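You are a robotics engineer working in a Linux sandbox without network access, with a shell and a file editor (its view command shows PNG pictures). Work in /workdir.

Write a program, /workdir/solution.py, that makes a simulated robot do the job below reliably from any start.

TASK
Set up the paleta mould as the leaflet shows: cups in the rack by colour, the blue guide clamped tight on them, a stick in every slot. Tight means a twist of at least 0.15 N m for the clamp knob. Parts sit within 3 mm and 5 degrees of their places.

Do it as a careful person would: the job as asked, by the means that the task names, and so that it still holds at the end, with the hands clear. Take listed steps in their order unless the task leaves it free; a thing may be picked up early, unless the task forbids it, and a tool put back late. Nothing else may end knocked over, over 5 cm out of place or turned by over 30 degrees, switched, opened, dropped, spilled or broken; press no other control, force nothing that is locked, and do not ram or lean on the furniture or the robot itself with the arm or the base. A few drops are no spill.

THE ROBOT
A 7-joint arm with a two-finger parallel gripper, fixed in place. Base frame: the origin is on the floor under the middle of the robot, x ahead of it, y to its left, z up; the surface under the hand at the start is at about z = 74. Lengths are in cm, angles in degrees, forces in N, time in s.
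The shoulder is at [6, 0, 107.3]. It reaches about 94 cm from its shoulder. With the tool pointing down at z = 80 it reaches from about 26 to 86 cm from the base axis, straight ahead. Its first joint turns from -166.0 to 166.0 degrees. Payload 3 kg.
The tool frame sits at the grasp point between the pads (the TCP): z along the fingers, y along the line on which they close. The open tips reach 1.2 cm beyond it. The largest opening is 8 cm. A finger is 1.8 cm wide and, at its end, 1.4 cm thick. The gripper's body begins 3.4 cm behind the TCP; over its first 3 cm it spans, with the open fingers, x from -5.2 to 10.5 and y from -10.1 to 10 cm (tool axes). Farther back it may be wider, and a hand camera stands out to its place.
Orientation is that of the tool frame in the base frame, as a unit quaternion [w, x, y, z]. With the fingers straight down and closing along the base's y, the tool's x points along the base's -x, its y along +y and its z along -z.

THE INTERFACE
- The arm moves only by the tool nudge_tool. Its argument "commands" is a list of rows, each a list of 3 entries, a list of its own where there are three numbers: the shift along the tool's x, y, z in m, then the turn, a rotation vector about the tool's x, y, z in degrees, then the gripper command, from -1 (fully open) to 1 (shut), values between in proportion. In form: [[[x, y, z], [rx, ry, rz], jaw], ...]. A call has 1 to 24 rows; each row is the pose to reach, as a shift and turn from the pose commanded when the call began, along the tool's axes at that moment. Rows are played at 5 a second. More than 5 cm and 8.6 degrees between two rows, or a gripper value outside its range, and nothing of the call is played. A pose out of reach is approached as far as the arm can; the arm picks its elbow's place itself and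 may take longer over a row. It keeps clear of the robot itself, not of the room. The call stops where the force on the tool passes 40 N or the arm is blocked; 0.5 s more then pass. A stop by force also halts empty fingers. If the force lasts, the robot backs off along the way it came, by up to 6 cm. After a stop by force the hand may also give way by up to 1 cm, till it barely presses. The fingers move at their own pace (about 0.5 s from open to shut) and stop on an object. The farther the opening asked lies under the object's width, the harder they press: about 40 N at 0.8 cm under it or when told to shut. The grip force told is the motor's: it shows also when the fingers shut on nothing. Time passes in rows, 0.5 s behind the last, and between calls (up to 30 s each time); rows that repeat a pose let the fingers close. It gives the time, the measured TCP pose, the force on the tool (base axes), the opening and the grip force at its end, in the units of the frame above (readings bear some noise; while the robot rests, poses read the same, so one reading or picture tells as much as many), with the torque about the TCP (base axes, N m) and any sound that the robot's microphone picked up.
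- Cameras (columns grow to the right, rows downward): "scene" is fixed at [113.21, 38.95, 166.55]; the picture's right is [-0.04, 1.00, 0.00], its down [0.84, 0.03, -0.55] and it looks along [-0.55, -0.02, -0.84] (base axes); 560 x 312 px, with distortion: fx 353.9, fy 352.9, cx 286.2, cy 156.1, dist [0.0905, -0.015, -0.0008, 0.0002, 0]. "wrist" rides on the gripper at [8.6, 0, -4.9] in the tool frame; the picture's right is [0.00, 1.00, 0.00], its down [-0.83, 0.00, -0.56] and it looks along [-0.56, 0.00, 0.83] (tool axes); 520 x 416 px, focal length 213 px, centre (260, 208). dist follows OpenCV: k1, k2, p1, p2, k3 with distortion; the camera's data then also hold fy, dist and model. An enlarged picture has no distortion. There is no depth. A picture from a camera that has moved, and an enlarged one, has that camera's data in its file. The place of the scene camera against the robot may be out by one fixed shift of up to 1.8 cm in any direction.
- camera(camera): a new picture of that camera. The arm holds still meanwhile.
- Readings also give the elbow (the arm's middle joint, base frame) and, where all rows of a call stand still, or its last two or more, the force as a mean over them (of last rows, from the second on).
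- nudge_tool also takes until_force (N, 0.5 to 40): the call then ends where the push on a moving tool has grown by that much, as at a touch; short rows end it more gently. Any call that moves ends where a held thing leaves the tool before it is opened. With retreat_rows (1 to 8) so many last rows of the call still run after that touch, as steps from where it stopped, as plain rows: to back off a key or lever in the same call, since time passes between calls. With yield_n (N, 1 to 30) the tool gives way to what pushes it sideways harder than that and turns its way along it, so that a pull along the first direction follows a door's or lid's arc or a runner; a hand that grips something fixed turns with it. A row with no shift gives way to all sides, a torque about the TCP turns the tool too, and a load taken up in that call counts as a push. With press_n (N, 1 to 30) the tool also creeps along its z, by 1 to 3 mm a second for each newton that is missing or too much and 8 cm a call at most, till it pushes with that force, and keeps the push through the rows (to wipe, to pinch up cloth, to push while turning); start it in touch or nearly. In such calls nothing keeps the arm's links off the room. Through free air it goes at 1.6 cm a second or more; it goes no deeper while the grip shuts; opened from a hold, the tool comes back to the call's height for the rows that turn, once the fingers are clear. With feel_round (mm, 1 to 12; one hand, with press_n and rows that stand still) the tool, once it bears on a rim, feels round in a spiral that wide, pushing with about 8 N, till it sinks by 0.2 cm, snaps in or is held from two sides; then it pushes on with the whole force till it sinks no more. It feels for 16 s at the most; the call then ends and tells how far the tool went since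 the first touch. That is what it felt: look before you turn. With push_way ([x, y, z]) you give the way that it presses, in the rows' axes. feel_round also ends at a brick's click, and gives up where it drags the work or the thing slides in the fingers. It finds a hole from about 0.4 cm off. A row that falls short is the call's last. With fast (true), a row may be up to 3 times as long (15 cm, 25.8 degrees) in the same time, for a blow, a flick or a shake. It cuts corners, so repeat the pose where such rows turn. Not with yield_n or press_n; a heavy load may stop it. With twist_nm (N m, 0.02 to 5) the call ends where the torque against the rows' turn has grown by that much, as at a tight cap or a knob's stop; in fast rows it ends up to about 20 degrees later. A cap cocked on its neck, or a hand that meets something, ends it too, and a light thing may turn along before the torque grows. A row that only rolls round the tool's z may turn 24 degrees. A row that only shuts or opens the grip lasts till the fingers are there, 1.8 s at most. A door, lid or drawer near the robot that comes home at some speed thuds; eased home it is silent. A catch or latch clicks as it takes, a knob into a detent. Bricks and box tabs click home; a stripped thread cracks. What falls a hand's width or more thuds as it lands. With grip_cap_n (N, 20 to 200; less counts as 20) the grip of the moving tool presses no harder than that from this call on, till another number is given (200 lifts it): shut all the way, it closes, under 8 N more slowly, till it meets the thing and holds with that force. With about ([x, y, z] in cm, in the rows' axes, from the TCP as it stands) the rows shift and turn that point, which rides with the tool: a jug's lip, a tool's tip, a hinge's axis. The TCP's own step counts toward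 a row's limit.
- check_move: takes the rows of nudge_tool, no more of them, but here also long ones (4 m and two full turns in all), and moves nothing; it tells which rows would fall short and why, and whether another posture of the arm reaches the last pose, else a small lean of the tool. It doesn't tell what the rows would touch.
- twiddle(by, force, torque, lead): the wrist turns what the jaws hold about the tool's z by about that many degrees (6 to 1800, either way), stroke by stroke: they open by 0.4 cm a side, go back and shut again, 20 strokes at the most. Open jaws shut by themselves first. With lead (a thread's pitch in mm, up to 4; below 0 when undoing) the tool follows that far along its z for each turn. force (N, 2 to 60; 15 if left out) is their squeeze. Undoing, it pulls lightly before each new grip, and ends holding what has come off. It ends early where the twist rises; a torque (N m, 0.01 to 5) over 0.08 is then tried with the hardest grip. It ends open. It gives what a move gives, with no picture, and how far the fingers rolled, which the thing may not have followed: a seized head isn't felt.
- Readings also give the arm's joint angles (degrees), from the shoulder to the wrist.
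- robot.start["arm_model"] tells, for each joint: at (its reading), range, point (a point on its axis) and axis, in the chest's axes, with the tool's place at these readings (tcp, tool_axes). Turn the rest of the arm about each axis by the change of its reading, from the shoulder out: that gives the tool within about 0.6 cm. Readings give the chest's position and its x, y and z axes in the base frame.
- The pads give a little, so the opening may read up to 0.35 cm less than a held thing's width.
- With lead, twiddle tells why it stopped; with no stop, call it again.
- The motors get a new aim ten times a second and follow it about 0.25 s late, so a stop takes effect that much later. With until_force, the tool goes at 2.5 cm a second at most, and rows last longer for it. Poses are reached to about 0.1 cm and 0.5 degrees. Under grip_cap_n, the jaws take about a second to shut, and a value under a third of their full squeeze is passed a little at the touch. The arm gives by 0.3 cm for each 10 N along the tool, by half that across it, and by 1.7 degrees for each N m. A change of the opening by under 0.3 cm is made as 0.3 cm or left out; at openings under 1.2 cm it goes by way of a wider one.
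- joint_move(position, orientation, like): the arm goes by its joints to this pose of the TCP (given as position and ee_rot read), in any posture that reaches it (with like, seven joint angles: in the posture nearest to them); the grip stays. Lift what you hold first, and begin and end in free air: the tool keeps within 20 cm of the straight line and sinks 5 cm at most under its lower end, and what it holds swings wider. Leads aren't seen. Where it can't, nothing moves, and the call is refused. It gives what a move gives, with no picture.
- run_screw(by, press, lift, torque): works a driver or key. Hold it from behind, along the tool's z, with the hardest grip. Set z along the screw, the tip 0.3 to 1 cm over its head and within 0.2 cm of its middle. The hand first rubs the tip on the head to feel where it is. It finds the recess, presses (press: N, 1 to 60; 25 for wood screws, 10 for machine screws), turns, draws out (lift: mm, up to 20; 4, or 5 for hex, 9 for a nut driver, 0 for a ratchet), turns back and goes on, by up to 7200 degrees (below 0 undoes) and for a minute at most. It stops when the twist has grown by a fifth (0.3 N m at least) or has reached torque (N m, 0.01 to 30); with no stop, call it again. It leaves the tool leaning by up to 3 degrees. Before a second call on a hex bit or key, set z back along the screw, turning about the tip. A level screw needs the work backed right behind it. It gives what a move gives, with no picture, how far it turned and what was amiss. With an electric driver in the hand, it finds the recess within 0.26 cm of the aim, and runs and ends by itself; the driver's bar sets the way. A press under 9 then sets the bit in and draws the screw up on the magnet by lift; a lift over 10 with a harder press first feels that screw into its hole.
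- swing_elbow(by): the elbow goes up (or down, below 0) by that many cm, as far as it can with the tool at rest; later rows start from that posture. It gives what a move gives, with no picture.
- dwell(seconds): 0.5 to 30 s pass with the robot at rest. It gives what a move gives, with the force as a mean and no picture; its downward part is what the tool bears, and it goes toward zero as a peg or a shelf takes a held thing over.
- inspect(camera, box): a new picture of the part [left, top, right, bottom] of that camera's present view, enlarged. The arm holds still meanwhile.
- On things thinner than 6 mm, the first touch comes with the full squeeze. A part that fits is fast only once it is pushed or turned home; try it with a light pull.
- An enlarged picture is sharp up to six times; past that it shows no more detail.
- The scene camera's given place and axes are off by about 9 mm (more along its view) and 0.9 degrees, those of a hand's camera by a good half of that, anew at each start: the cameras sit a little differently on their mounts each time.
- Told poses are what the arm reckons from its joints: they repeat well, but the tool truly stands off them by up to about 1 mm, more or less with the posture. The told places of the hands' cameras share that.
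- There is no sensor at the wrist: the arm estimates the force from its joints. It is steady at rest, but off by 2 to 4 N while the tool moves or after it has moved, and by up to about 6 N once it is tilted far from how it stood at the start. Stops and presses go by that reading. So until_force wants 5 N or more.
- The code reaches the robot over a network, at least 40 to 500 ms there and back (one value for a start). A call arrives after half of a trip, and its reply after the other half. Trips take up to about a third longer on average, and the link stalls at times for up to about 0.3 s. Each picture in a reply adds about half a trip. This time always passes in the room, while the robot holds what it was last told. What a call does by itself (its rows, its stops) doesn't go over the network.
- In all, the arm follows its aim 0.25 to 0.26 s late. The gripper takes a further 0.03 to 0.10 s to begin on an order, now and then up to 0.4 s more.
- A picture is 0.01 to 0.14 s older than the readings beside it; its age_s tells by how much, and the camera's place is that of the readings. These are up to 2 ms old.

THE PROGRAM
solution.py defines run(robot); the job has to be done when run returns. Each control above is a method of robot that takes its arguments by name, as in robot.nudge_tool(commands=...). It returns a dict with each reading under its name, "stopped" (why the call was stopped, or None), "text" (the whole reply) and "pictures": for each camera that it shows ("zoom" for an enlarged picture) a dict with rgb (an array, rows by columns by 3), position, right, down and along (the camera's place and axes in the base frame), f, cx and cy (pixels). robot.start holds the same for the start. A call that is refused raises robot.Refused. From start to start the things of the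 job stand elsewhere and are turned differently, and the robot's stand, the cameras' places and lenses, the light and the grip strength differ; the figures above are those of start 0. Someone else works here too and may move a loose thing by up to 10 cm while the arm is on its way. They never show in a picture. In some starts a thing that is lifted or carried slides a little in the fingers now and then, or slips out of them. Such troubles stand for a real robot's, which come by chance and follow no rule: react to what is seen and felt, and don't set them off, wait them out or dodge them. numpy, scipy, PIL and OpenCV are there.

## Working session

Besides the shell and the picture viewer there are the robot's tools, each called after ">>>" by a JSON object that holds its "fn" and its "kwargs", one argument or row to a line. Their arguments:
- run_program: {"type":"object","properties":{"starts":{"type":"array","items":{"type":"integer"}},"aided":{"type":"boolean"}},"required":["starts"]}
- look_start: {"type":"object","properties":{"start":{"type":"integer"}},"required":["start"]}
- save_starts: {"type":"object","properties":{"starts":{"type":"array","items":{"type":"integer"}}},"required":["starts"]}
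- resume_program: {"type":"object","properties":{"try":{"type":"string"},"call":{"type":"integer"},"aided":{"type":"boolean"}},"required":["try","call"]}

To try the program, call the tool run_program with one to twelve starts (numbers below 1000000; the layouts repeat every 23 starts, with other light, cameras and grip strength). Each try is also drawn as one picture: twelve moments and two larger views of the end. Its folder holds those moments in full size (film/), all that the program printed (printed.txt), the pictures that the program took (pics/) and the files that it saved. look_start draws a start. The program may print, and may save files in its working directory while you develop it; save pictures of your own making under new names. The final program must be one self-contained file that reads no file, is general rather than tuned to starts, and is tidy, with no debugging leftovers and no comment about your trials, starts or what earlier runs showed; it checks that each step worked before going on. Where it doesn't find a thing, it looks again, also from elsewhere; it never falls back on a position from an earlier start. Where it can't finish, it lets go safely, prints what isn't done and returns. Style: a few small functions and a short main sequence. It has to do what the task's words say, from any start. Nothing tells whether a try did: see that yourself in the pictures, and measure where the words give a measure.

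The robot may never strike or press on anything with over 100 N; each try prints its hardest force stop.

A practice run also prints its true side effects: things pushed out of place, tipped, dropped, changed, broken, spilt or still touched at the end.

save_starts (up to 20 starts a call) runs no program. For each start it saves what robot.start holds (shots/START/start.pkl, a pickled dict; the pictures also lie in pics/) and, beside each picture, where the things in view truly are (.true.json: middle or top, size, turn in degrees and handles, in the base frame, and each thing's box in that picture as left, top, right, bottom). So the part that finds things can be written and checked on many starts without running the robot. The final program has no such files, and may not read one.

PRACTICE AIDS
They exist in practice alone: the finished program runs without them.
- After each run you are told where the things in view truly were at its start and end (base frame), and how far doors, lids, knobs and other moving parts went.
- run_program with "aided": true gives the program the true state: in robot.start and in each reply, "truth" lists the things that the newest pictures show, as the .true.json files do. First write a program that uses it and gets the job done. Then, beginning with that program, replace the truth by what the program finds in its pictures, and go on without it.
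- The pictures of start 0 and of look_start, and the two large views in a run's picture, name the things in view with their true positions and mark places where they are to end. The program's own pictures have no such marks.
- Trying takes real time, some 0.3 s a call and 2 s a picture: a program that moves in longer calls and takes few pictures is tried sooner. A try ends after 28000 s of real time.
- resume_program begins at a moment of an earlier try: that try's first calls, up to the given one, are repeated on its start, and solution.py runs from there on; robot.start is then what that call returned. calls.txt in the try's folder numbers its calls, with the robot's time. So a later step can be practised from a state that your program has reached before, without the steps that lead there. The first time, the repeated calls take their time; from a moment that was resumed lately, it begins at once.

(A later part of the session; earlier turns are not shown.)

```bash
cd /workdir && ls && wc -l src/*.py dev/*.py && cat src/a_geom.py src/b_parts.py src/c_arm.py
```

```text
dev
pics
runs
shots
solution.py
src
start0
v
    83 src/a_geom.py
    60 src/b_parts.py
   172 src/c_arm.py
   201 src/d_see.py
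    99 src/e_survey.py
   170 src/f_things.py
   100 src/g_bench.py
   121 src/h_find.py
    83 src/i_plan.py
   176 src/j_handle.py
   173 src/k_steps.py
    45 dev/ba0.py
    31 dev/ba1.py
    27 dev/col.py
    72 dev/dbg.py
    16 dev/g1.py
    17 dev/g2.py
    19 dev/g3.py
    41 dev/geo.py
    30 dev/lib.py
    11 dev/m.py
    14 dev/mont.py
    24 dev/o1.py
    17 dev/o10.py
    14 dev/o11.py
     9 dev/o12.py
    33 dev/o2.py
    24 dev/o3.py
    10 dev/o4.py
    15 dev/o5.py
     5 dev/o6.py
    22 dev/o7.py
    16 dev/o8.py
    16 dev/o9.py
    34 dev/shots.py
    20 dev/t1.py
    17 dev/t2.py
    41 dev/t3.py
     9 dev/t4.py
    55 dev/t5.py
    20 dev/t6.py
    14 dev/t7.py
    16 dev/tab.py
  2192 total
"""Sets up the paleta mould: cups by colour, guide, two clamp knobs, eight sticks.

Lengths are in cm and angles in degrees; poses are 4x4 matrices in the base frame.
"""
import itertools
from collections import namedtuple

import cv2
import numpy as np
from scipy.ndimage import binary_fill_holes
from scipy.optimize import least_squares
from scipy.spatial import ConvexHull
from scipy.spatial.transform import Rotation

X, Y, Z = np.eye(3)


class Trouble(Exception):
    """A step could not be done."""


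# ---------------------------------------------------------------- poses

def shift(x=0.0, y=0.0, z=0.0):
    pose = np.eye(4)
    pose[:3, 3] = x, y, z
    return pose


def turn(x=0.0, y=0.0, z=0.0):
    """The pose that turns by a rotation vector."""
    pose = np.eye(4)
    pose[:3, :3] = cv2.Rodrigues(np.radians([x, y, z]).astype(float))[0]
    return pose


def inv(pose):
    return np.linalg.inv(pose)


def carry(pose, points):
    return np.asarray(points, float) @ pose[:3, :3].T + pose[:3, 3]


def rotvec(pose):
    return Rotation.from_matrix(pose[:3, :3]).as_rotvec(degrees=True)


def unit(v):
    return v / np.maximum(np.linalg.norm(v, axis=-1, keepdims=True), 1e-9)


def angle(a, b):
    return np.degrees(np.arccos(np.clip(unit(a) @ unit(b), -1, 1)))


def heading(v):
    return np.degrees(np.arctan2(v[1], v[0]))


def apart(a, b):
    return np.linalg.norm(a[:3, 3] - b[:3, 3])


def level(point, yaw):
    return shift(*point) @ turn(z=yaw)


def downward(point, yaw, lean=0.0):
    """A tool pose whose camera looks toward yaw; with lean > 0 the fingers point that way too."""
    return level(point, yaw) @ turn(y=180 - lean)


def between(a, b, step=4.0, turn_step=7.0):
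    """Poses on the straight way from a to b, without a."""
    spin = rotvec(inv(a) @ b)
    count = int(max(apart(a, b) / step, np.linalg.norm(spin) / turn_step)) + 1
    return [shift(*(b[:3, 3] - a[:3, 3]) * k) @ a @ turn(*spin * k)
            for k in np.arange(1, count + 1) / count]


def grid(*axes):
    return np.stack(np.meshgrid(*axes, indexing="ij"), -1)


# ---------------------------------------------------------------- what the things look like
# The rack's frame lies on the board, under the rack's middle: x toward its label, y along it.

BOARD_HEIGHT = 75.2
TABLE_DROP = 1.2
TABLE = (-32.0, -60.0, -6.0), (48.0, 60.0, -TABLE_DROP)
BOARD = (-11.0, -39.9, -TABLE_DROP), (21.8, 39.9, 0.0)
RACK_BOXES = [((-6.0, -15.4, 0), (6.0, 15.4, 0.3)), ((-5.2, -13.2, 0), (5.2, 13.2, 6.2)),
              ((-5.2, 13.1, 0), (5.2, 15.3, 9.3)), ((-5.2, -15.3, 0), (5.2, -13.1, 9.3)),
              ((-0.3, 13.9, 9), (0.3, 14.5, 11.5)), ((-0.3, -14.5, 9), (0.3, -13.9, 11.5))]
SUPPORTS = [((10.0, y - 0.6, 0), (18.0, y + 0.6, 1.2)) for y in (-9.5, 9.5)]
COLUMNS = (-9.3, -3.1, 3.1, 9.3)
PLACES = [(x, y) for y in COLUMNS for x in (-2.6, 2.6)]
STUDS = (-14.2, 14.2)
WINDOW_TOP, BLOCK_TOP, STUD_TOP = 6.15, 9.3, 11.5
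GUIDE_THICK = 0.8
GUIDE_TOP = BLOCK_TOP + GUIDE_THICK
DOTS = np.array([(x, y + side, 0) for x in (-2.4, 2.4) for y in COLUMNS for side in (-1.55, 1.55)])
HOLDER = (-4.8, -8.4, 0.0), (4.8, 8.4, 3.0)
HOLDER_PLACE, GUIDE_PLACE = (2.5, 29.8, 0.0), (14.0, 0.0, 2.0)
POCKETS = [(x, y) for y in (-6.3, -2.1, 2.1, 6.3) for x in (-3.0, 3.0)]
LEAFLET_WIDTH, LEAFLET_HEIGHT, LEAFLET_LEAN = 42.0, 29.9, 30.0
WOOD = np.array([190.0, 157.0, 112.0])
MARGIN = 0.65
CUP_SEAT, STICK_SEAT, STICK_LENGTH = 0.5, 0.9, 11.4
KNOB_TWIST = 0.3
COLOURS = ("red", "yellow", "green", "purple")


def outline(half_x, half_y, z=0.0, x=0.0, y=0.0):
    """The four edges of a level rectangle, each as its two ends, counter-clockwise."""
    return loop(np.array([(x + a * half_x, y + b * half_y, z) for a, b in ((1, 1), (-1, 1), (-1, -1), (1, -1))]))


def ring(half_x, half_y, z, radius, count=16):
    """Points round a level rectangle with rounded corners."""
    a = (np.arange(count) + 0.5) * 2 * np.pi / count
    return np.stack([np.sign(np.cos(a)) * (half_x - radius) + radius * np.cos(a),
                     np.sign(np.sin(a)) * (half_y - radius) + radius * np.sin(a), np.full(count, z)], 1)


def loop(points):
    return np.stack([points, np.roll(points, -1, 0)], 1)


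def box(pose, low, high):
    """An obstacle: the pose of its middle and its half sizes."""
    low, high = np.array(low, float), np.array(high, float)
    return pose @ shift(*(low + high) / 2), (high - low) / 2


RACK_EDGES = np.concatenate([outline(1.25, 2.54, WINDOW_TOP, x, y) for x, y in PLACES]
                            + [outline(5.0, 1.08, BLOCK_TOP, 0, y) for y in STUDS])
BOARD_EDGES = outline(16.4, 39.9, 0, 5.4)
GUIDE_EDGES = outline(3.4, 15.25)
HOLDER_EDGES = outline(4.8, 8.4, 3.0)
LEAFLET_FACE = shift(z=0.6) @ turn(y=-LEAFLET_LEAN) @ shift(z=LEAFLET_HEIGHT / 2) @ turn(y=90)
LEAFLET_EDGES = carry(LEAFLET_FACE, outline(LEAFLET_HEIGHT / 2, LEAFLET_WIDTH / 2))


# ---------------------------------------------------------------- the arm's shape and reach

def hand_balls(opening):
    """Balls (x, y, z, radius) in the tool's frame that stand for fingers, body, camera and mount."""
    balls = []
    for side in (-1, 1):
        pad = opening / 2
        balls += [(x, side * (pad + y), z, 0.4) for x in (-0.5, 0.5) for y in (0.4, 1.0) for z in (0.8, 0.2, -0.4)]
        balls += [(x, side * (pad + y), z, 0.55) for x in (-0.45, 0.45) for y, z in ((1.4, -1.3), (2.0, -2.3), (2.1, -3.1))]
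    balls += [(x, y, -4.3, 0.95) for x in (-1.15, 1.15) for y in np.linspace(-9.1, 9.1, 15)]
    balls += [(0, y, z, 2.6) for y in np.linspace(-7.6, 7.6, 7) for z in (-6.3, -9.0)]
    balls += [(x, y, z, 0.6) for x in (-4.75, -3.5) for y in (-1.05, 0, 1.05) for z in (-5.2, -8.0)]
    balls += [(9.3, 0, -6.3, 1.85), (6.8, 0, -7.8, 1.0), (5.0, 0, -8.7, 1.0)]
    balls += [(0, 0, -13.0, 4.7), (0, -6.0, -13.0, 3.6), (0, 8.5, -12.0, 2.2)]
    return np.array(balls)


def distance_to(boxes, points):
    """The signed distance of each point to the nearest box."""
    nearest = np.full(points.shape[:-1], 99.0)
    for pose, half in boxes:
        out = np.abs((points - pose[:3, 3]) @ pose[:3, :3]) - half
        nearest = np.minimum(nearest, np.linalg.norm(np.maximum(out, 0), axis=-1) + np.minimum(out.max(-1), 0))
    return nearest


def clearance(boxes, poses, balls):
    """For each pose, the least gap between the balls that ride on it and the boxes."""
    poses = np.asarray(poses)
    points = balls[:, :3] @ poses[:, :3, :3].transpose(0, 2, 1) + poses[:, None, :3, 3]
    return (distance_to(boxes, points) - balls[:, 3]).min(1)


class Linkage:
    """Forward and inverse kinematics for many postures at once."""

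    def __init__(self, start):
        model = start["arm_model"]
        chest = shift(*start["chest position"])
        chest[:3, :3] = np.transpose(start["chest axes"])
        self.points = carry(chest, model["point"])
        self.axes = unit(np.array(model["axis"]) @ chest[:3, :3].T)
        self.at, self.range = np.array(model["at"]), np.array(model["range"])
        self.tool = shift(*carry(chest, model["tcp"]))
        self.tool[:3, :3] = Rotation.from_matrix(chest[:3, :3] @ np.transpose(model["tool_axes"])).as_matrix()
        self.shoulder = self.points[1]
        p, a = self.points, self.axes
        forearm = [(22, 0, 5.8), (18, 4.5, 4.8), (13, 7.5, 3.4), (8, 8.5, 3.4), (12, 3, 4.0), (0, 7.5, 5.0), (0, 4, 5.2)]
        self.balls = {
            2: [(*p[2] - d * a[2], 5.8) for d in (1, 7, 13, 19)] + [(*p[3] + d * a[3], 5.5) for d in (-6, -2, 2, 6)],
            3: [(*p[4] - d * a[4], 5.8) for d in (28, 33)],
            4: [(*p[4] - d * a[4] + side * a[5], radius) for d, side, radius in forearm],
            5: [(*p[4], 4.9), (*(p[4] + p[6] - 10.7 * a[6]) / 2, 4.9)] + [(*p[6] - d * a[6], 4.6) for d in (7, 11, 15)]}

    def frames(self, joints):
        """How each link has moved since the start, for rows of joint angles."""
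        moved, frames = np.eye(4), []
        for i in range(7):
            spin = Rotation.from_rotvec(np.outer(joints[:, i] - self.at[i], self.axes[i]), degrees=True).as_matrix()
            step = np.tile(np.eye(4), (len(joints), 1, 1))
            step[:, :3, :3], step[:, :3, 3] = spin, self.points[i] - spin @ self.points[i]
            moved = moved @ step
            frames.append(moved)
        return frames

    def poses(self, joints):
        return self.frames(joints)[6] @ self.tool

    def solve(self, poses):
        """The elbow-up joint angles for each tool pose, and whether they reach it."""
        poses = np.asarray(poses)
        bearing = np.degrees(np.arctan2(*(poses[:, :3, 3] - self.shoulder).T[1::-1]))
        joints = np.tile([0.0, 30, 0, 95, 0, 55, 0], (len(poses), 1))
        joints[:, 0] = bearing
        joints[:, 6] = bearing - np.degrees(np.arctan2(-poses[:, 0, 1], poses[:, 1, 1]))
        free = [0, 1, 3, 4, 5, 6]
        for damping in np.geomspace(8, 0.02, 22):
            frames = self.frames(joints)
            now = frames[6] @ self.tool
            spin = Rotation.from_matrix(poses[:, :3, :3] @ now[:, :3, :3].transpose(0, 2, 1)).as_rotvec()
            miss = np.concatenate([poses[:, :3, 3] - now[:, :3, 3], 20 * spin], 1)
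            axes = np.stack([frames[i][:, :3, :3] @ self.axes[i] for i in free], 1)
            pivots = np.stack([frames[i][:, :3, :3] @ self.points[i] + frames[i][:, :3, 3] for i in free], 1)
            rates = np.concatenate([np.cross(axes, now[:, None, :3, 3] - pivots), 20 * axes], 2)
            step = np.linalg.solve(rates @ rates.transpose(0, 2, 1) + damping ** 2 * np.eye(6), rates @ miss[..., None])
            joints[:, free] += np.clip(np.degrees(step[..., 0]), -25, 25)
            joints[:, 3] = np.maximum(joints[:, 3], 31)
        joints[:, 6] = (joints[:, 6] - self.range[6].mean() + 180) % 360 + self.range[6].mean() - 180
        spare = np.array([8, 3, 0, 12, 60, 12, 14])
        inside = (joints > self.range[:, 0] + spare) & (joints < self.range[:, 1] - spare)
        return joints, (np.linalg.norm(miss, axis=1) < 0.05) & inside.all(1)

    def clearance(self, boxes, joints):
        frames = self.frames(joints)
        return np.min([clearance(boxes, frames[i], np.array(balls)) for i, balls in self.balls.items()], 0)


# ---------------------------------------------------------------- moving and looking

class Arm:
    """The robot, in absolute poses, with its corrected cameras."""

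    def __init__(self, robot):
        self.robot = robot
        self.linkage = Linkage(robot.start)
        self.opening = 8.0
        self.mounts = []
        self.skew = {"wrist": np.eye(4), "scene": np.eye(4)}
        self.gain = {"wrist": np.ones(3), "scene": np.ones(3)}
        self.note(robot.start)
        self.steady(robot.start["pictures"]["wrist"])

    def note(self, reply):
        w, x, y, z = reply["ee_rot"]
        self.pose = shift(*reply["position"])
        self.pose[:3, :3] = Rotation.from_quat([x, y, z, w]).as_matrix()
        self.joints, self.width = np.array(reply["joint angles"]), reply["width"]
        self.force, self.steadied = np.array(reply["force"]), False
        return reply

    def steady(self, picture):
        """Takes the tool's pose from the hand camera's place, which is told with less noise."""
        camera = camera_pose(picture)
        if not self.steadied:
            self.mounts.append(inv(self.pose) @ camera)
        mount = np.mean(self.mounts, 0)
        mount[:3, :3] = Rotation.from_matrix(mount[:3, :3]).as_matrix()
        self.pose, self.steadied = camera @ inv(mount), True

    def follow(self, poses, **options):
        """Moves through the poses; gives the reason for a stop, or None."""
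        for first in range(0, len(poses), 24):
            steps = [inv(self.pose) @ pose for pose in poses[first:first + 24]]
            rows = [[(step[:3, 3] / 100).tolist(), rotvec(step).tolist(), 1 - self.opening / 4] for step in steps]
            reply = self.note(self.robot.nudge_tool(commands=rows, **options))
            if reply["stopped"]:
                return reply["stopped"]
        return None

    def line(self, pose, step=3.0, **options):
        return self.follow(between(self.pose, pose, step) + [pose], **options)

    def rise(self, height, step=3.0):
        return self.line(shift(z=height) @ self.pose, step)

    def jaws(self, opening, **options):
        self.opening = float(np.clip(opening, 0, 8))
        self.follow([self.pose] * 3, **options)

    def raise_elbow(self):
        if abs(self.joints[2]) > 20:
            self.note(self.robot.swing_elbow(by=15))

    def look(self, camera="wrist"):
        picture = self.robot.camera(camera=camera)["pictures"][camera]
        if camera == "wrist":
            self.steady(picture)
        return View(self, camera, picture)

    def zoom(self, view, points, margin=8):
        """An enlarged picture of the points, or the view itself where that gains nothing."""
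        size = np.array(view.rgb.shape[1::-1])
        pixels = view.project(np.reshape(points, (-1, 3)))
        low, high = np.clip(pixels.min(0) - margin, 0, size), np.clip(pixels.max(0) + margin, 0, size)
        if (high - low).min() < 4 or ((high - low) / size).max() > 0.85:
            return view
        half = np.maximum((high - low) / 2, size / 12)
        middle = np.clip((low + high) / 2, half, size - half)
        frame = [int(v) for v in (*middle - half, *middle + half)]
        return View(self, view.camera, self.robot.inspect(camera=view.camera, box=frame)["pictures"]["zoom"])
```

```bash
cd /workdir && cat src/d_see.py src/e_survey.py
```

```text
# ---------------------------------------------------------------- pictures

def camera_pose(picture):
    pose = shift(*picture["position"])
    pose[:3, :3] = Rotation.from_matrix(np.transpose([picture[k] for k in ("right", "down", "along")])).as_matrix()
    return pose


class View:
    """One picture with its camera."""

    def __init__(self, arm, camera, picture):
        self.arm, self.camera, self.rgb = arm, camera, picture["rgb"]
        self.told, self.tool, self.width = camera_pose(picture), arm.pose, arm.width
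        self.focal = np.array([picture["f"], picture.get("fy", picture["f"])])
        self.centre = np.array([picture["cx"], picture["cy"]]) - 0.5
        self.dist = picture.get("dist")
        self.tints = {}

    @property
    def pose(self):
        return self.told @ self.arm.skew[self.camera]

    def project(self, points):
        local = carry(inv(self.pose), points)
        flat = np.clip(local[..., :2] / np.maximum(local[..., 2:], 1e-3), -9, 9)
        if self.dist is not None:
            k1, k2, p1, p2, k3 = self.dist
            x, y = flat[..., 0], flat[..., 1]
            r = np.minimum(x * x + y * y, 1.5)
            flat = flat * (1 + r * (k1 + r * (k2 + r * k3)))[..., None] + np.stack(
                [2 * p1 * x * y + p2 * (r + 2 * x * x), p1 * (r + 2 * y * y) + 2 * p2 * x * y], -1)
        return flat * self.focal + self.centre

    def scale(self, points):
        """Pixels to the cm at the points."""
        return self.focal[0] / np.linalg.norm(points - self.pose[:3, 3], axis=-1)

    def sees(self, points):
        """Which points lie in the picture and are not hidden by the hand that carries the camera."""
        pixels = self.project(points)
        seen = ((pixels > 2) & (pixels < np.array(self.rgb.shape[1::-1]) - 3)).all(-1)
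        if self.camera == "wrist":
            eye, local = carry(inv(self.tool), self.pose[:3, 3]), carry(inv(self.tool), points)
            for x in (1.0, 0.0, -1.0):
                share = (x - eye[0]) / np.minimum(local[..., 0] - eye[0], -1e-3)
                hit = eye + share[..., None] * (local - eye)
                aside = np.abs(hit[..., 1]) - self.width / 2
                finger = (aside > -0.1) & (aside < 1.6 + 0.5 * np.maximum(-hit[..., 2], 0)) & (hit[..., 2] < 1.35)
                seen &= ~((share < 1) & (finger | (hit[..., 2] < -2.6)))
        return seen

    def sample(self, image, points):
        return pick(image, self.project(points))

    def tint(self, name):
        """A map of how much each pixel looks like the named material; 0.5 is the border."""
        self.tints = self.tints or tints(self.rgb * self.arm.gain[self.camera])
        return self.tints[name]


def pick(image, pixels):
    """The image's values at pixels of any array shape."""
    flat = np.float32(pixels).reshape(-1, 2)
    padded = np.concatenate([flat, np.zeros((-len(flat) % 256, 2), np.float32)]).reshape(-1, 256, 2)
    values = cv2.remap(image, padded, None, cv2.INTER_LINEAR, borderMode=cv2.BORDER_REPLICATE)
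    return values.reshape(-1, *image.shape[2:])[:len(flat)].reshape(*pixels.shape[:-1], *image.shape[2:])


def ramp(value, low, high):
    return np.clip((value - low) / (high - low), 0, 1)


def tints(rgb):
    """For each material, a map of how much each pixel looks like it."""
    rgb = cv2.GaussianBlur(np.float32(rgb), (0, 0), 0.7)
    r, g, b = np.moveaxis(rgb, -1, 0)
    total = r + g + b + 10
    u, v = (r - g) / total, (g - b) / total
    maps = {"red": ramp(u, 0.2, 0.34) * ramp(v, 0.19, 0.12),
            "yellow": ramp(v - 0.35 * u, 0.115, 0.19) * ramp(u, -0.02, 0.04),
            "green": ramp(np.minimum(-u, v), 0.02, 0.1),
            "purple": ramp(np.minimum(1.5 * u, -v), 0.02, 0.12),
            "brass": ramp(v + 0.5 * u, 0.2, 0.27) * ramp(u, 0.0, 0.05),
            "black": ramp(total, 330, 200) * ramp(u + v, -0.085, -0.04) * ramp(u + v, 0.2, 0.13),
            "blue": ramp(-v, 0.03, 0.1) * ramp(u, 0.05, 0.02) * ramp(u - v, 0.0, 0.035),
            "warm": (r - b) / (r + b + 6),
            "wood": ramp(u + v, 0.03, 0.1) * ramp(total, 50, 110),
            "any": np.sqrt(rgb / 255)}
    hollows = {name: binary_fill_holes(maps[name] > 0.5) & (maps[name] <= 0.5) for name in COLOURS}
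    for name in COLOURS:
        maps[name][np.any(list(hollows.values()), 0)] = 0
        maps[name][hollows[name]] = 1
    maps["cup"] = np.max([maps[name] for name in COLOURS], 0)
    maps["black"] *= 1 - maps["cup"]
    maps["knob"] = np.maximum(maps["black"], maps["brass"])
    return maps


def balance(view, rack):
    """Sets the camera's colour gains so that the board's wood has its usual colour."""
    points = carry(rack, grid(np.arange(-10, 21.0), np.arange(-38, 39.0), [0.0]).reshape(-1, 3))
    colours = view.sample(np.float32(view.rgb), points[view.sees(points)])
    warm = (colours[:, 0] - colours[:, 2]) / (colours[:, 0] + colours[:, 2] + 6)
    colours = colours[(warm > np.percentile(warm, 45)) & (warm < np.percentile(warm, 85))]
    view.arm.gain[view.camera] = WOOD / np.median(colours[colours[:, 1] >= np.median(colours[:, 1])], 0)
    view.tints = {}


# ---------------------------------------------------------------- fitting edges

def along(edges, spacing):
    """Points spread along the edges, and the way each edge runs."""
    counts = np.round(np.linalg.norm(edges[:, 1] - edges[:, 0], axis=1) / spacing + 0.3).astype(int)
    which = np.repeat(np.arange(len(edges)), counts)
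    share = (np.arange(len(which)) - np.repeat(np.cumsum(counts) - counts, counts) + 0.5) / counts[which]
    ways = edges[which, 1] - edges[which, 0]
    return edges[which, 0] + ways * share[:, None], unit(ways)


def silhouette(view, pose, corners):
    """The edges that bound a convex body in the picture; the body lies to their left."""
    return loop(corners[cv2.convexHull(np.float32(view.project(carry(pose, corners))), clockwise=True, returnPoints=False)[:, 0]])


def snap(view, pose, edges, material, reach):
    """Searches across the edges, up to reach cm, for where the picture shows them."""
    points, ways = along(edges, max(0.2, np.linalg.norm(edges[:, 1] - edges[:, 0], axis=1).sum() / 300))
    seen = view.sees(carry(pose, points))
    points, ways = points[seen], ways[seen]
    if len(points) < 4:
        return None
    pixels, scale = view.project(carry(pose, points)), view.scale(carry(pose, points))
    run = unit(view.project(carry(pose, points + 0.02 * ways)) - pixels)
    normal = np.stack([-run[:, 1], run[:, 0]], 1)
    span = np.maximum(reach * scale, 2.5)
    offsets = span[:, None] * np.linspace(-1, 1, 25)
    spots = pixels[:, None] + offsets[..., None] * normal[:, None]
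    gap = np.maximum(span / 10, 0.8)[:, None, None] * normal[:, None]

    def drop(image, gap):
        return np.mean([pick(image, spots + k * run[:, None] - gap) - pick(image, spots + k * run[:, None] + gap) for k in (-1.5, 0, 1.5)], 0)

    change = drop(view.tint("any"), gap)
    step = 3 * np.linalg.norm(change, axis=-1)
    if material == "dark":
        step = np.maximum(-2 * change.sum(-1), 0)
    elif material == "warm":
        step = np.maximum(drop(view.tint(material), gap), 0)
    elif material != "any":
        step *= np.clip(drop(view.tint(material), 2.5 * gap) + (0.1 if reach > 0.3 else 0.7), 0.05, 1)
    best = np.clip((step * (1 - 0.5 * np.linspace(-1, 1, 25) ** 2)).argmax(1), 1, 23)
    rows = np.arange(len(best))
    before, peak, after = step[rows, best - 1], step[rows, best], step[rows, best + 1]
    nudge = np.clip((after - before) / np.maximum(4 * peak - 2 * (before + after), 1e-4), -1, 1)
    found = pixels + (offsets[rows, best] + nudge * span / 12)[:, None] * normal
    return points, found, normal, np.clip(peak / 0.25, 0, 1), 1 / np.maximum(scale * reach / 5, 0.6)


def fit(views, pose, shape, spread, reaches, about=np.eye(4)):
    """Moves a pose till the shape's edges meet the pictures' edges.

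    shape(view, pose) lists (edges, material); spread holds the expected errors of the three shifts
    and turns, in the frame `about` of the thing, with 0 for those that stay. Gives the pose and the
    share of the edges that was found.
    """
    spread = np.array(spread, float)
    free, values, base, back = spread > 0, np.zeros(np.count_nonzero(spread)), pose @ about, inv(about)

    def posed(values):
        full = np.zeros(6)
        full[free] = values * spread[free]
        return base @ shift(*full[:3]) @ turn(*full[3:]) @ back

    def misses(values):
        moved = posed(values)
        return np.concatenate([((view.project(carry(moved, points)) - found) * normal).sum(1) * sharpness
                               for view, (points, found, normal, _, sharpness) in matches])

    share = 0.0
    for reach in reaches:
        matches = [(view, snap(view, pose, edges, material, reach)) for view in views for edges, material in shape(view, pose)]
        matches = [(view, match) for view, match in matches if match]
        if not matches:
            return pose, 0.0
        strength = np.concatenate([match[3] for _, match in matches])
        miss = misses(values)
        slope = np.stack([misses(values + 1e-3 * row) - miss for row in np.eye(len(values))], 1) / 1e-3
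        step = np.zeros(len(values))
        for softness in (4, 2, 1.5, 1, 1):
            weight = strength / (1 + ((miss + slope @ step) / softness) ** 2) ** 2
            step = -np.linalg.solve((slope.T * weight) @ slope + 4 * np.eye(len(values)), (slope.T * weight) @ miss + 4 * values)
        values = values + step
        pose, share = posed(values), np.mean(strength * (np.abs(miss + slope @ step) < 1.5))
    return pose, share


def fixed(edges, material="any"):
    return lambda view, pose: [(edges, material)]


# ---------------------------------------------------------------- the board and what is fixed on it

def overhead(view, material, pose, half, cell):
    """A material's map as seen from above on the plane of pose; rows run along x."""
    axis = np.arange(-half, half + cell / 2, cell)
    points = carry(pose, grid(axis, axis, [0.0])[:, :, 0])
    return view.sample(view.tint(material), points), view.sees(points)


def best_match(picture, pattern, cell, yaws):
    """The level pose, from the picture's middle, at which the pattern fits best, and how well."""
    size, best = len(picture), (-1.0, None)
    pattern = np.float32(pattern - pattern.mean())
    for yaw in yaws:
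        turned = cv2.warpAffine(picture, cv2.getRotationMatrix2D(((size - 1) / 2,) * 2, -yaw, 1), (size, size),
                                borderMode=cv2.BORDER_REPLICATE)
        _, score, _, corner = cv2.minMaxLoc(cv2.matchTemplate(turned, pattern, cv2.TM_CCORR) / (pattern ** 2).sum())
        if score > best[0]:
            best = score, turn(z=yaw) @ shift(*(np.array(corner[::-1]) + np.array(pattern.shape) / 2 - size / 2) * cell)
    return best[1], best[0]


def find_board(view):
    """The rack's frame, roughly: a warm board on a cool table, with the blue guide on the label's side."""
    x, y = np.moveaxis(grid(np.arange(-24, 24.1), np.arange(-48, 48.1)), -1, 0)
    pattern = np.where((np.abs(x) < 16.4) & (np.abs(y) < 39.9), np.where(np.abs(y) < 16, 0.5, 1.0), 0.0)
    plane = shift(z=BOARD_HEIGHT)
    warm, seen = overhead(view, "warm", plane, 130, 1.0)
    pose, score = best_match(np.where(seen, np.clip(warm, -0.1, 0.25), np.float32(0.03)), pattern, 1.0, np.arange(0, 180, 3))
    if score < 0.12:
        return None
    middle = plane @ pose
    balance(view, middle @ shift(-5.4))
    guide = spot_guide(view, middle @ shift(z=2))
    if guide is None:
        return None
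    rack = middle @ turn(z=0 if (inv(middle) @ guide)[0, 3] > 0 else 180) @ shift(-5.4)
    return fit([view], rack, fixed(BOARD_EDGES, "warm"), (3, 3, 0, 0, 0, 3), (3, 1.5, 0.8))[0]


def find_leaflet(view, rack):
    """The leaflet's foot: where a pale panel that faces the board stands out most from what is round it."""
    points, ways = along(LEAFLET_EDGES, 2.5)
    outward = np.cross(ways, LEAFLET_FACE[:3, 2])
    spots = grid(np.arange(-30, -8, 0.7), np.arange(-42, 42, 0.7), [-TABLE_DROP]).reshape(-1, 1, 3)
    pale, best = view.tint("any").min(-1) + view.tint("any")[..., 0], (-9, None)
    for yaw in np.arange(-16, 17, 2):
        inner, outer = (carry(rack, spots + carry(turn(z=yaw), points + side * outward)) for side in (-0.7, 0.7))
        score = (np.clip(view.sample(pale, inner) - view.sample(pale, outer), -0.15, 0.25) * view.sees(outer)).mean(1)
        if score.max() > best[0]:
            best = score.max(), rack @ level(spots[score.argmax(), 0], yaw)
    return best[1] if best[0] > 0.05 else None


def find_dots(view, pose, reach):
    """The pixel of each of the guide's dark dots near where pose puts it; NaN where there is none."""
    patch = grid(*[np.arange(-reach - 0.6, reach + 0.61, 0.04)] * 2, [0.0])[:, :, 0]
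    middle, found = len(patch) // 2, np.full((len(DOTS), 2), np.nan)
    for i, dot in enumerate(DOTS):
        values = view.sample(view.tint("any")[..., 2].copy(), carry(pose, dot + patch)) ** 2
        ground = np.percentile(values, 75)
        dark = np.clip((ground - values) / max(ground - np.percentile(values, 3), 1e-3), 0, 1)
        count, labels, stats, centres = cv2.connectedComponentsWithStats(np.uint8(dark > 0.5))
        round_ones = [k for k in range(1, count) if 170 < stats[k, 4] < 420 and 14 < stats[k, 2:4].min() and stats[k, 2:4].max() < 26]
        if round_ones and values.min() < 0.8 * ground:
            k = min(round_ones, key=lambda k: np.linalg.norm(centres[k] - middle))
            weight = np.clip(dark * 1.6 - 0.3, 0, 1) * cv2.dilate(np.uint8(labels == k), np.ones((5, 5)))
            spot = carry(pose, dot + (patch * weight[..., None]).sum((0, 1)) / weight.sum())
            if view.sees(spot + 0.4 * np.array([X, -X, Y, -Y])).all():
                found[i] = view.project(spot)
    return found


def spot_guide(view, near, half=26):
    """The guide's pose, roughly, on the plane of near."""
    x, y = np.moveaxis(grid(np.arange(-5, 5.1, 0.25), np.arange(-17, 17.1, 0.25)), -1, 0)
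    blue, seen = overhead(view, "blue", near, half, 0.25)
    pose, score = best_match(blue * seen, (np.abs(x) < 3.4) & (np.abs(y) < 15.25), 0.25, np.arange(-90, 90, 1.5))
    return near @ pose if score > 0.15 else None


def calibrate(arm, views, guesses):
    """Finds how the hand camera truly sits, and the guide's pose, from views of the guide's dots."""
    dots = [find_dots(view, guess, 0.7) for view, guess in zip(views, guesses)]
    if sum(np.isfinite(found[:, 0]).sum() >= 8 for found in dots) < 3:
        return None

    def misses(values):
        arm.skew["wrist"] = shift(*values[:3]) @ turn(*values[3:6])
        points = carry(guesses[0] @ shift(*values[6:9]) @ turn(z=values[9]), DOTS)
        return np.concatenate([np.nan_to_num((view.project(points) - found) / view.scale(points)[:, None] / 0.02).ravel()
                               for view, found in zip(views, dots)] + [values[:6] / 0.6, values[8:9] / 0.03])

    values = least_squares(misses, np.zeros(10)).x
    values = least_squares(misses, values, loss="soft_l1").x
    left = np.abs(misses(values))
    return guesses[0] @ shift(*values[6:9]) @ turn(z=values[9]) if np.median(left[left > 0]) < 2 else None
```

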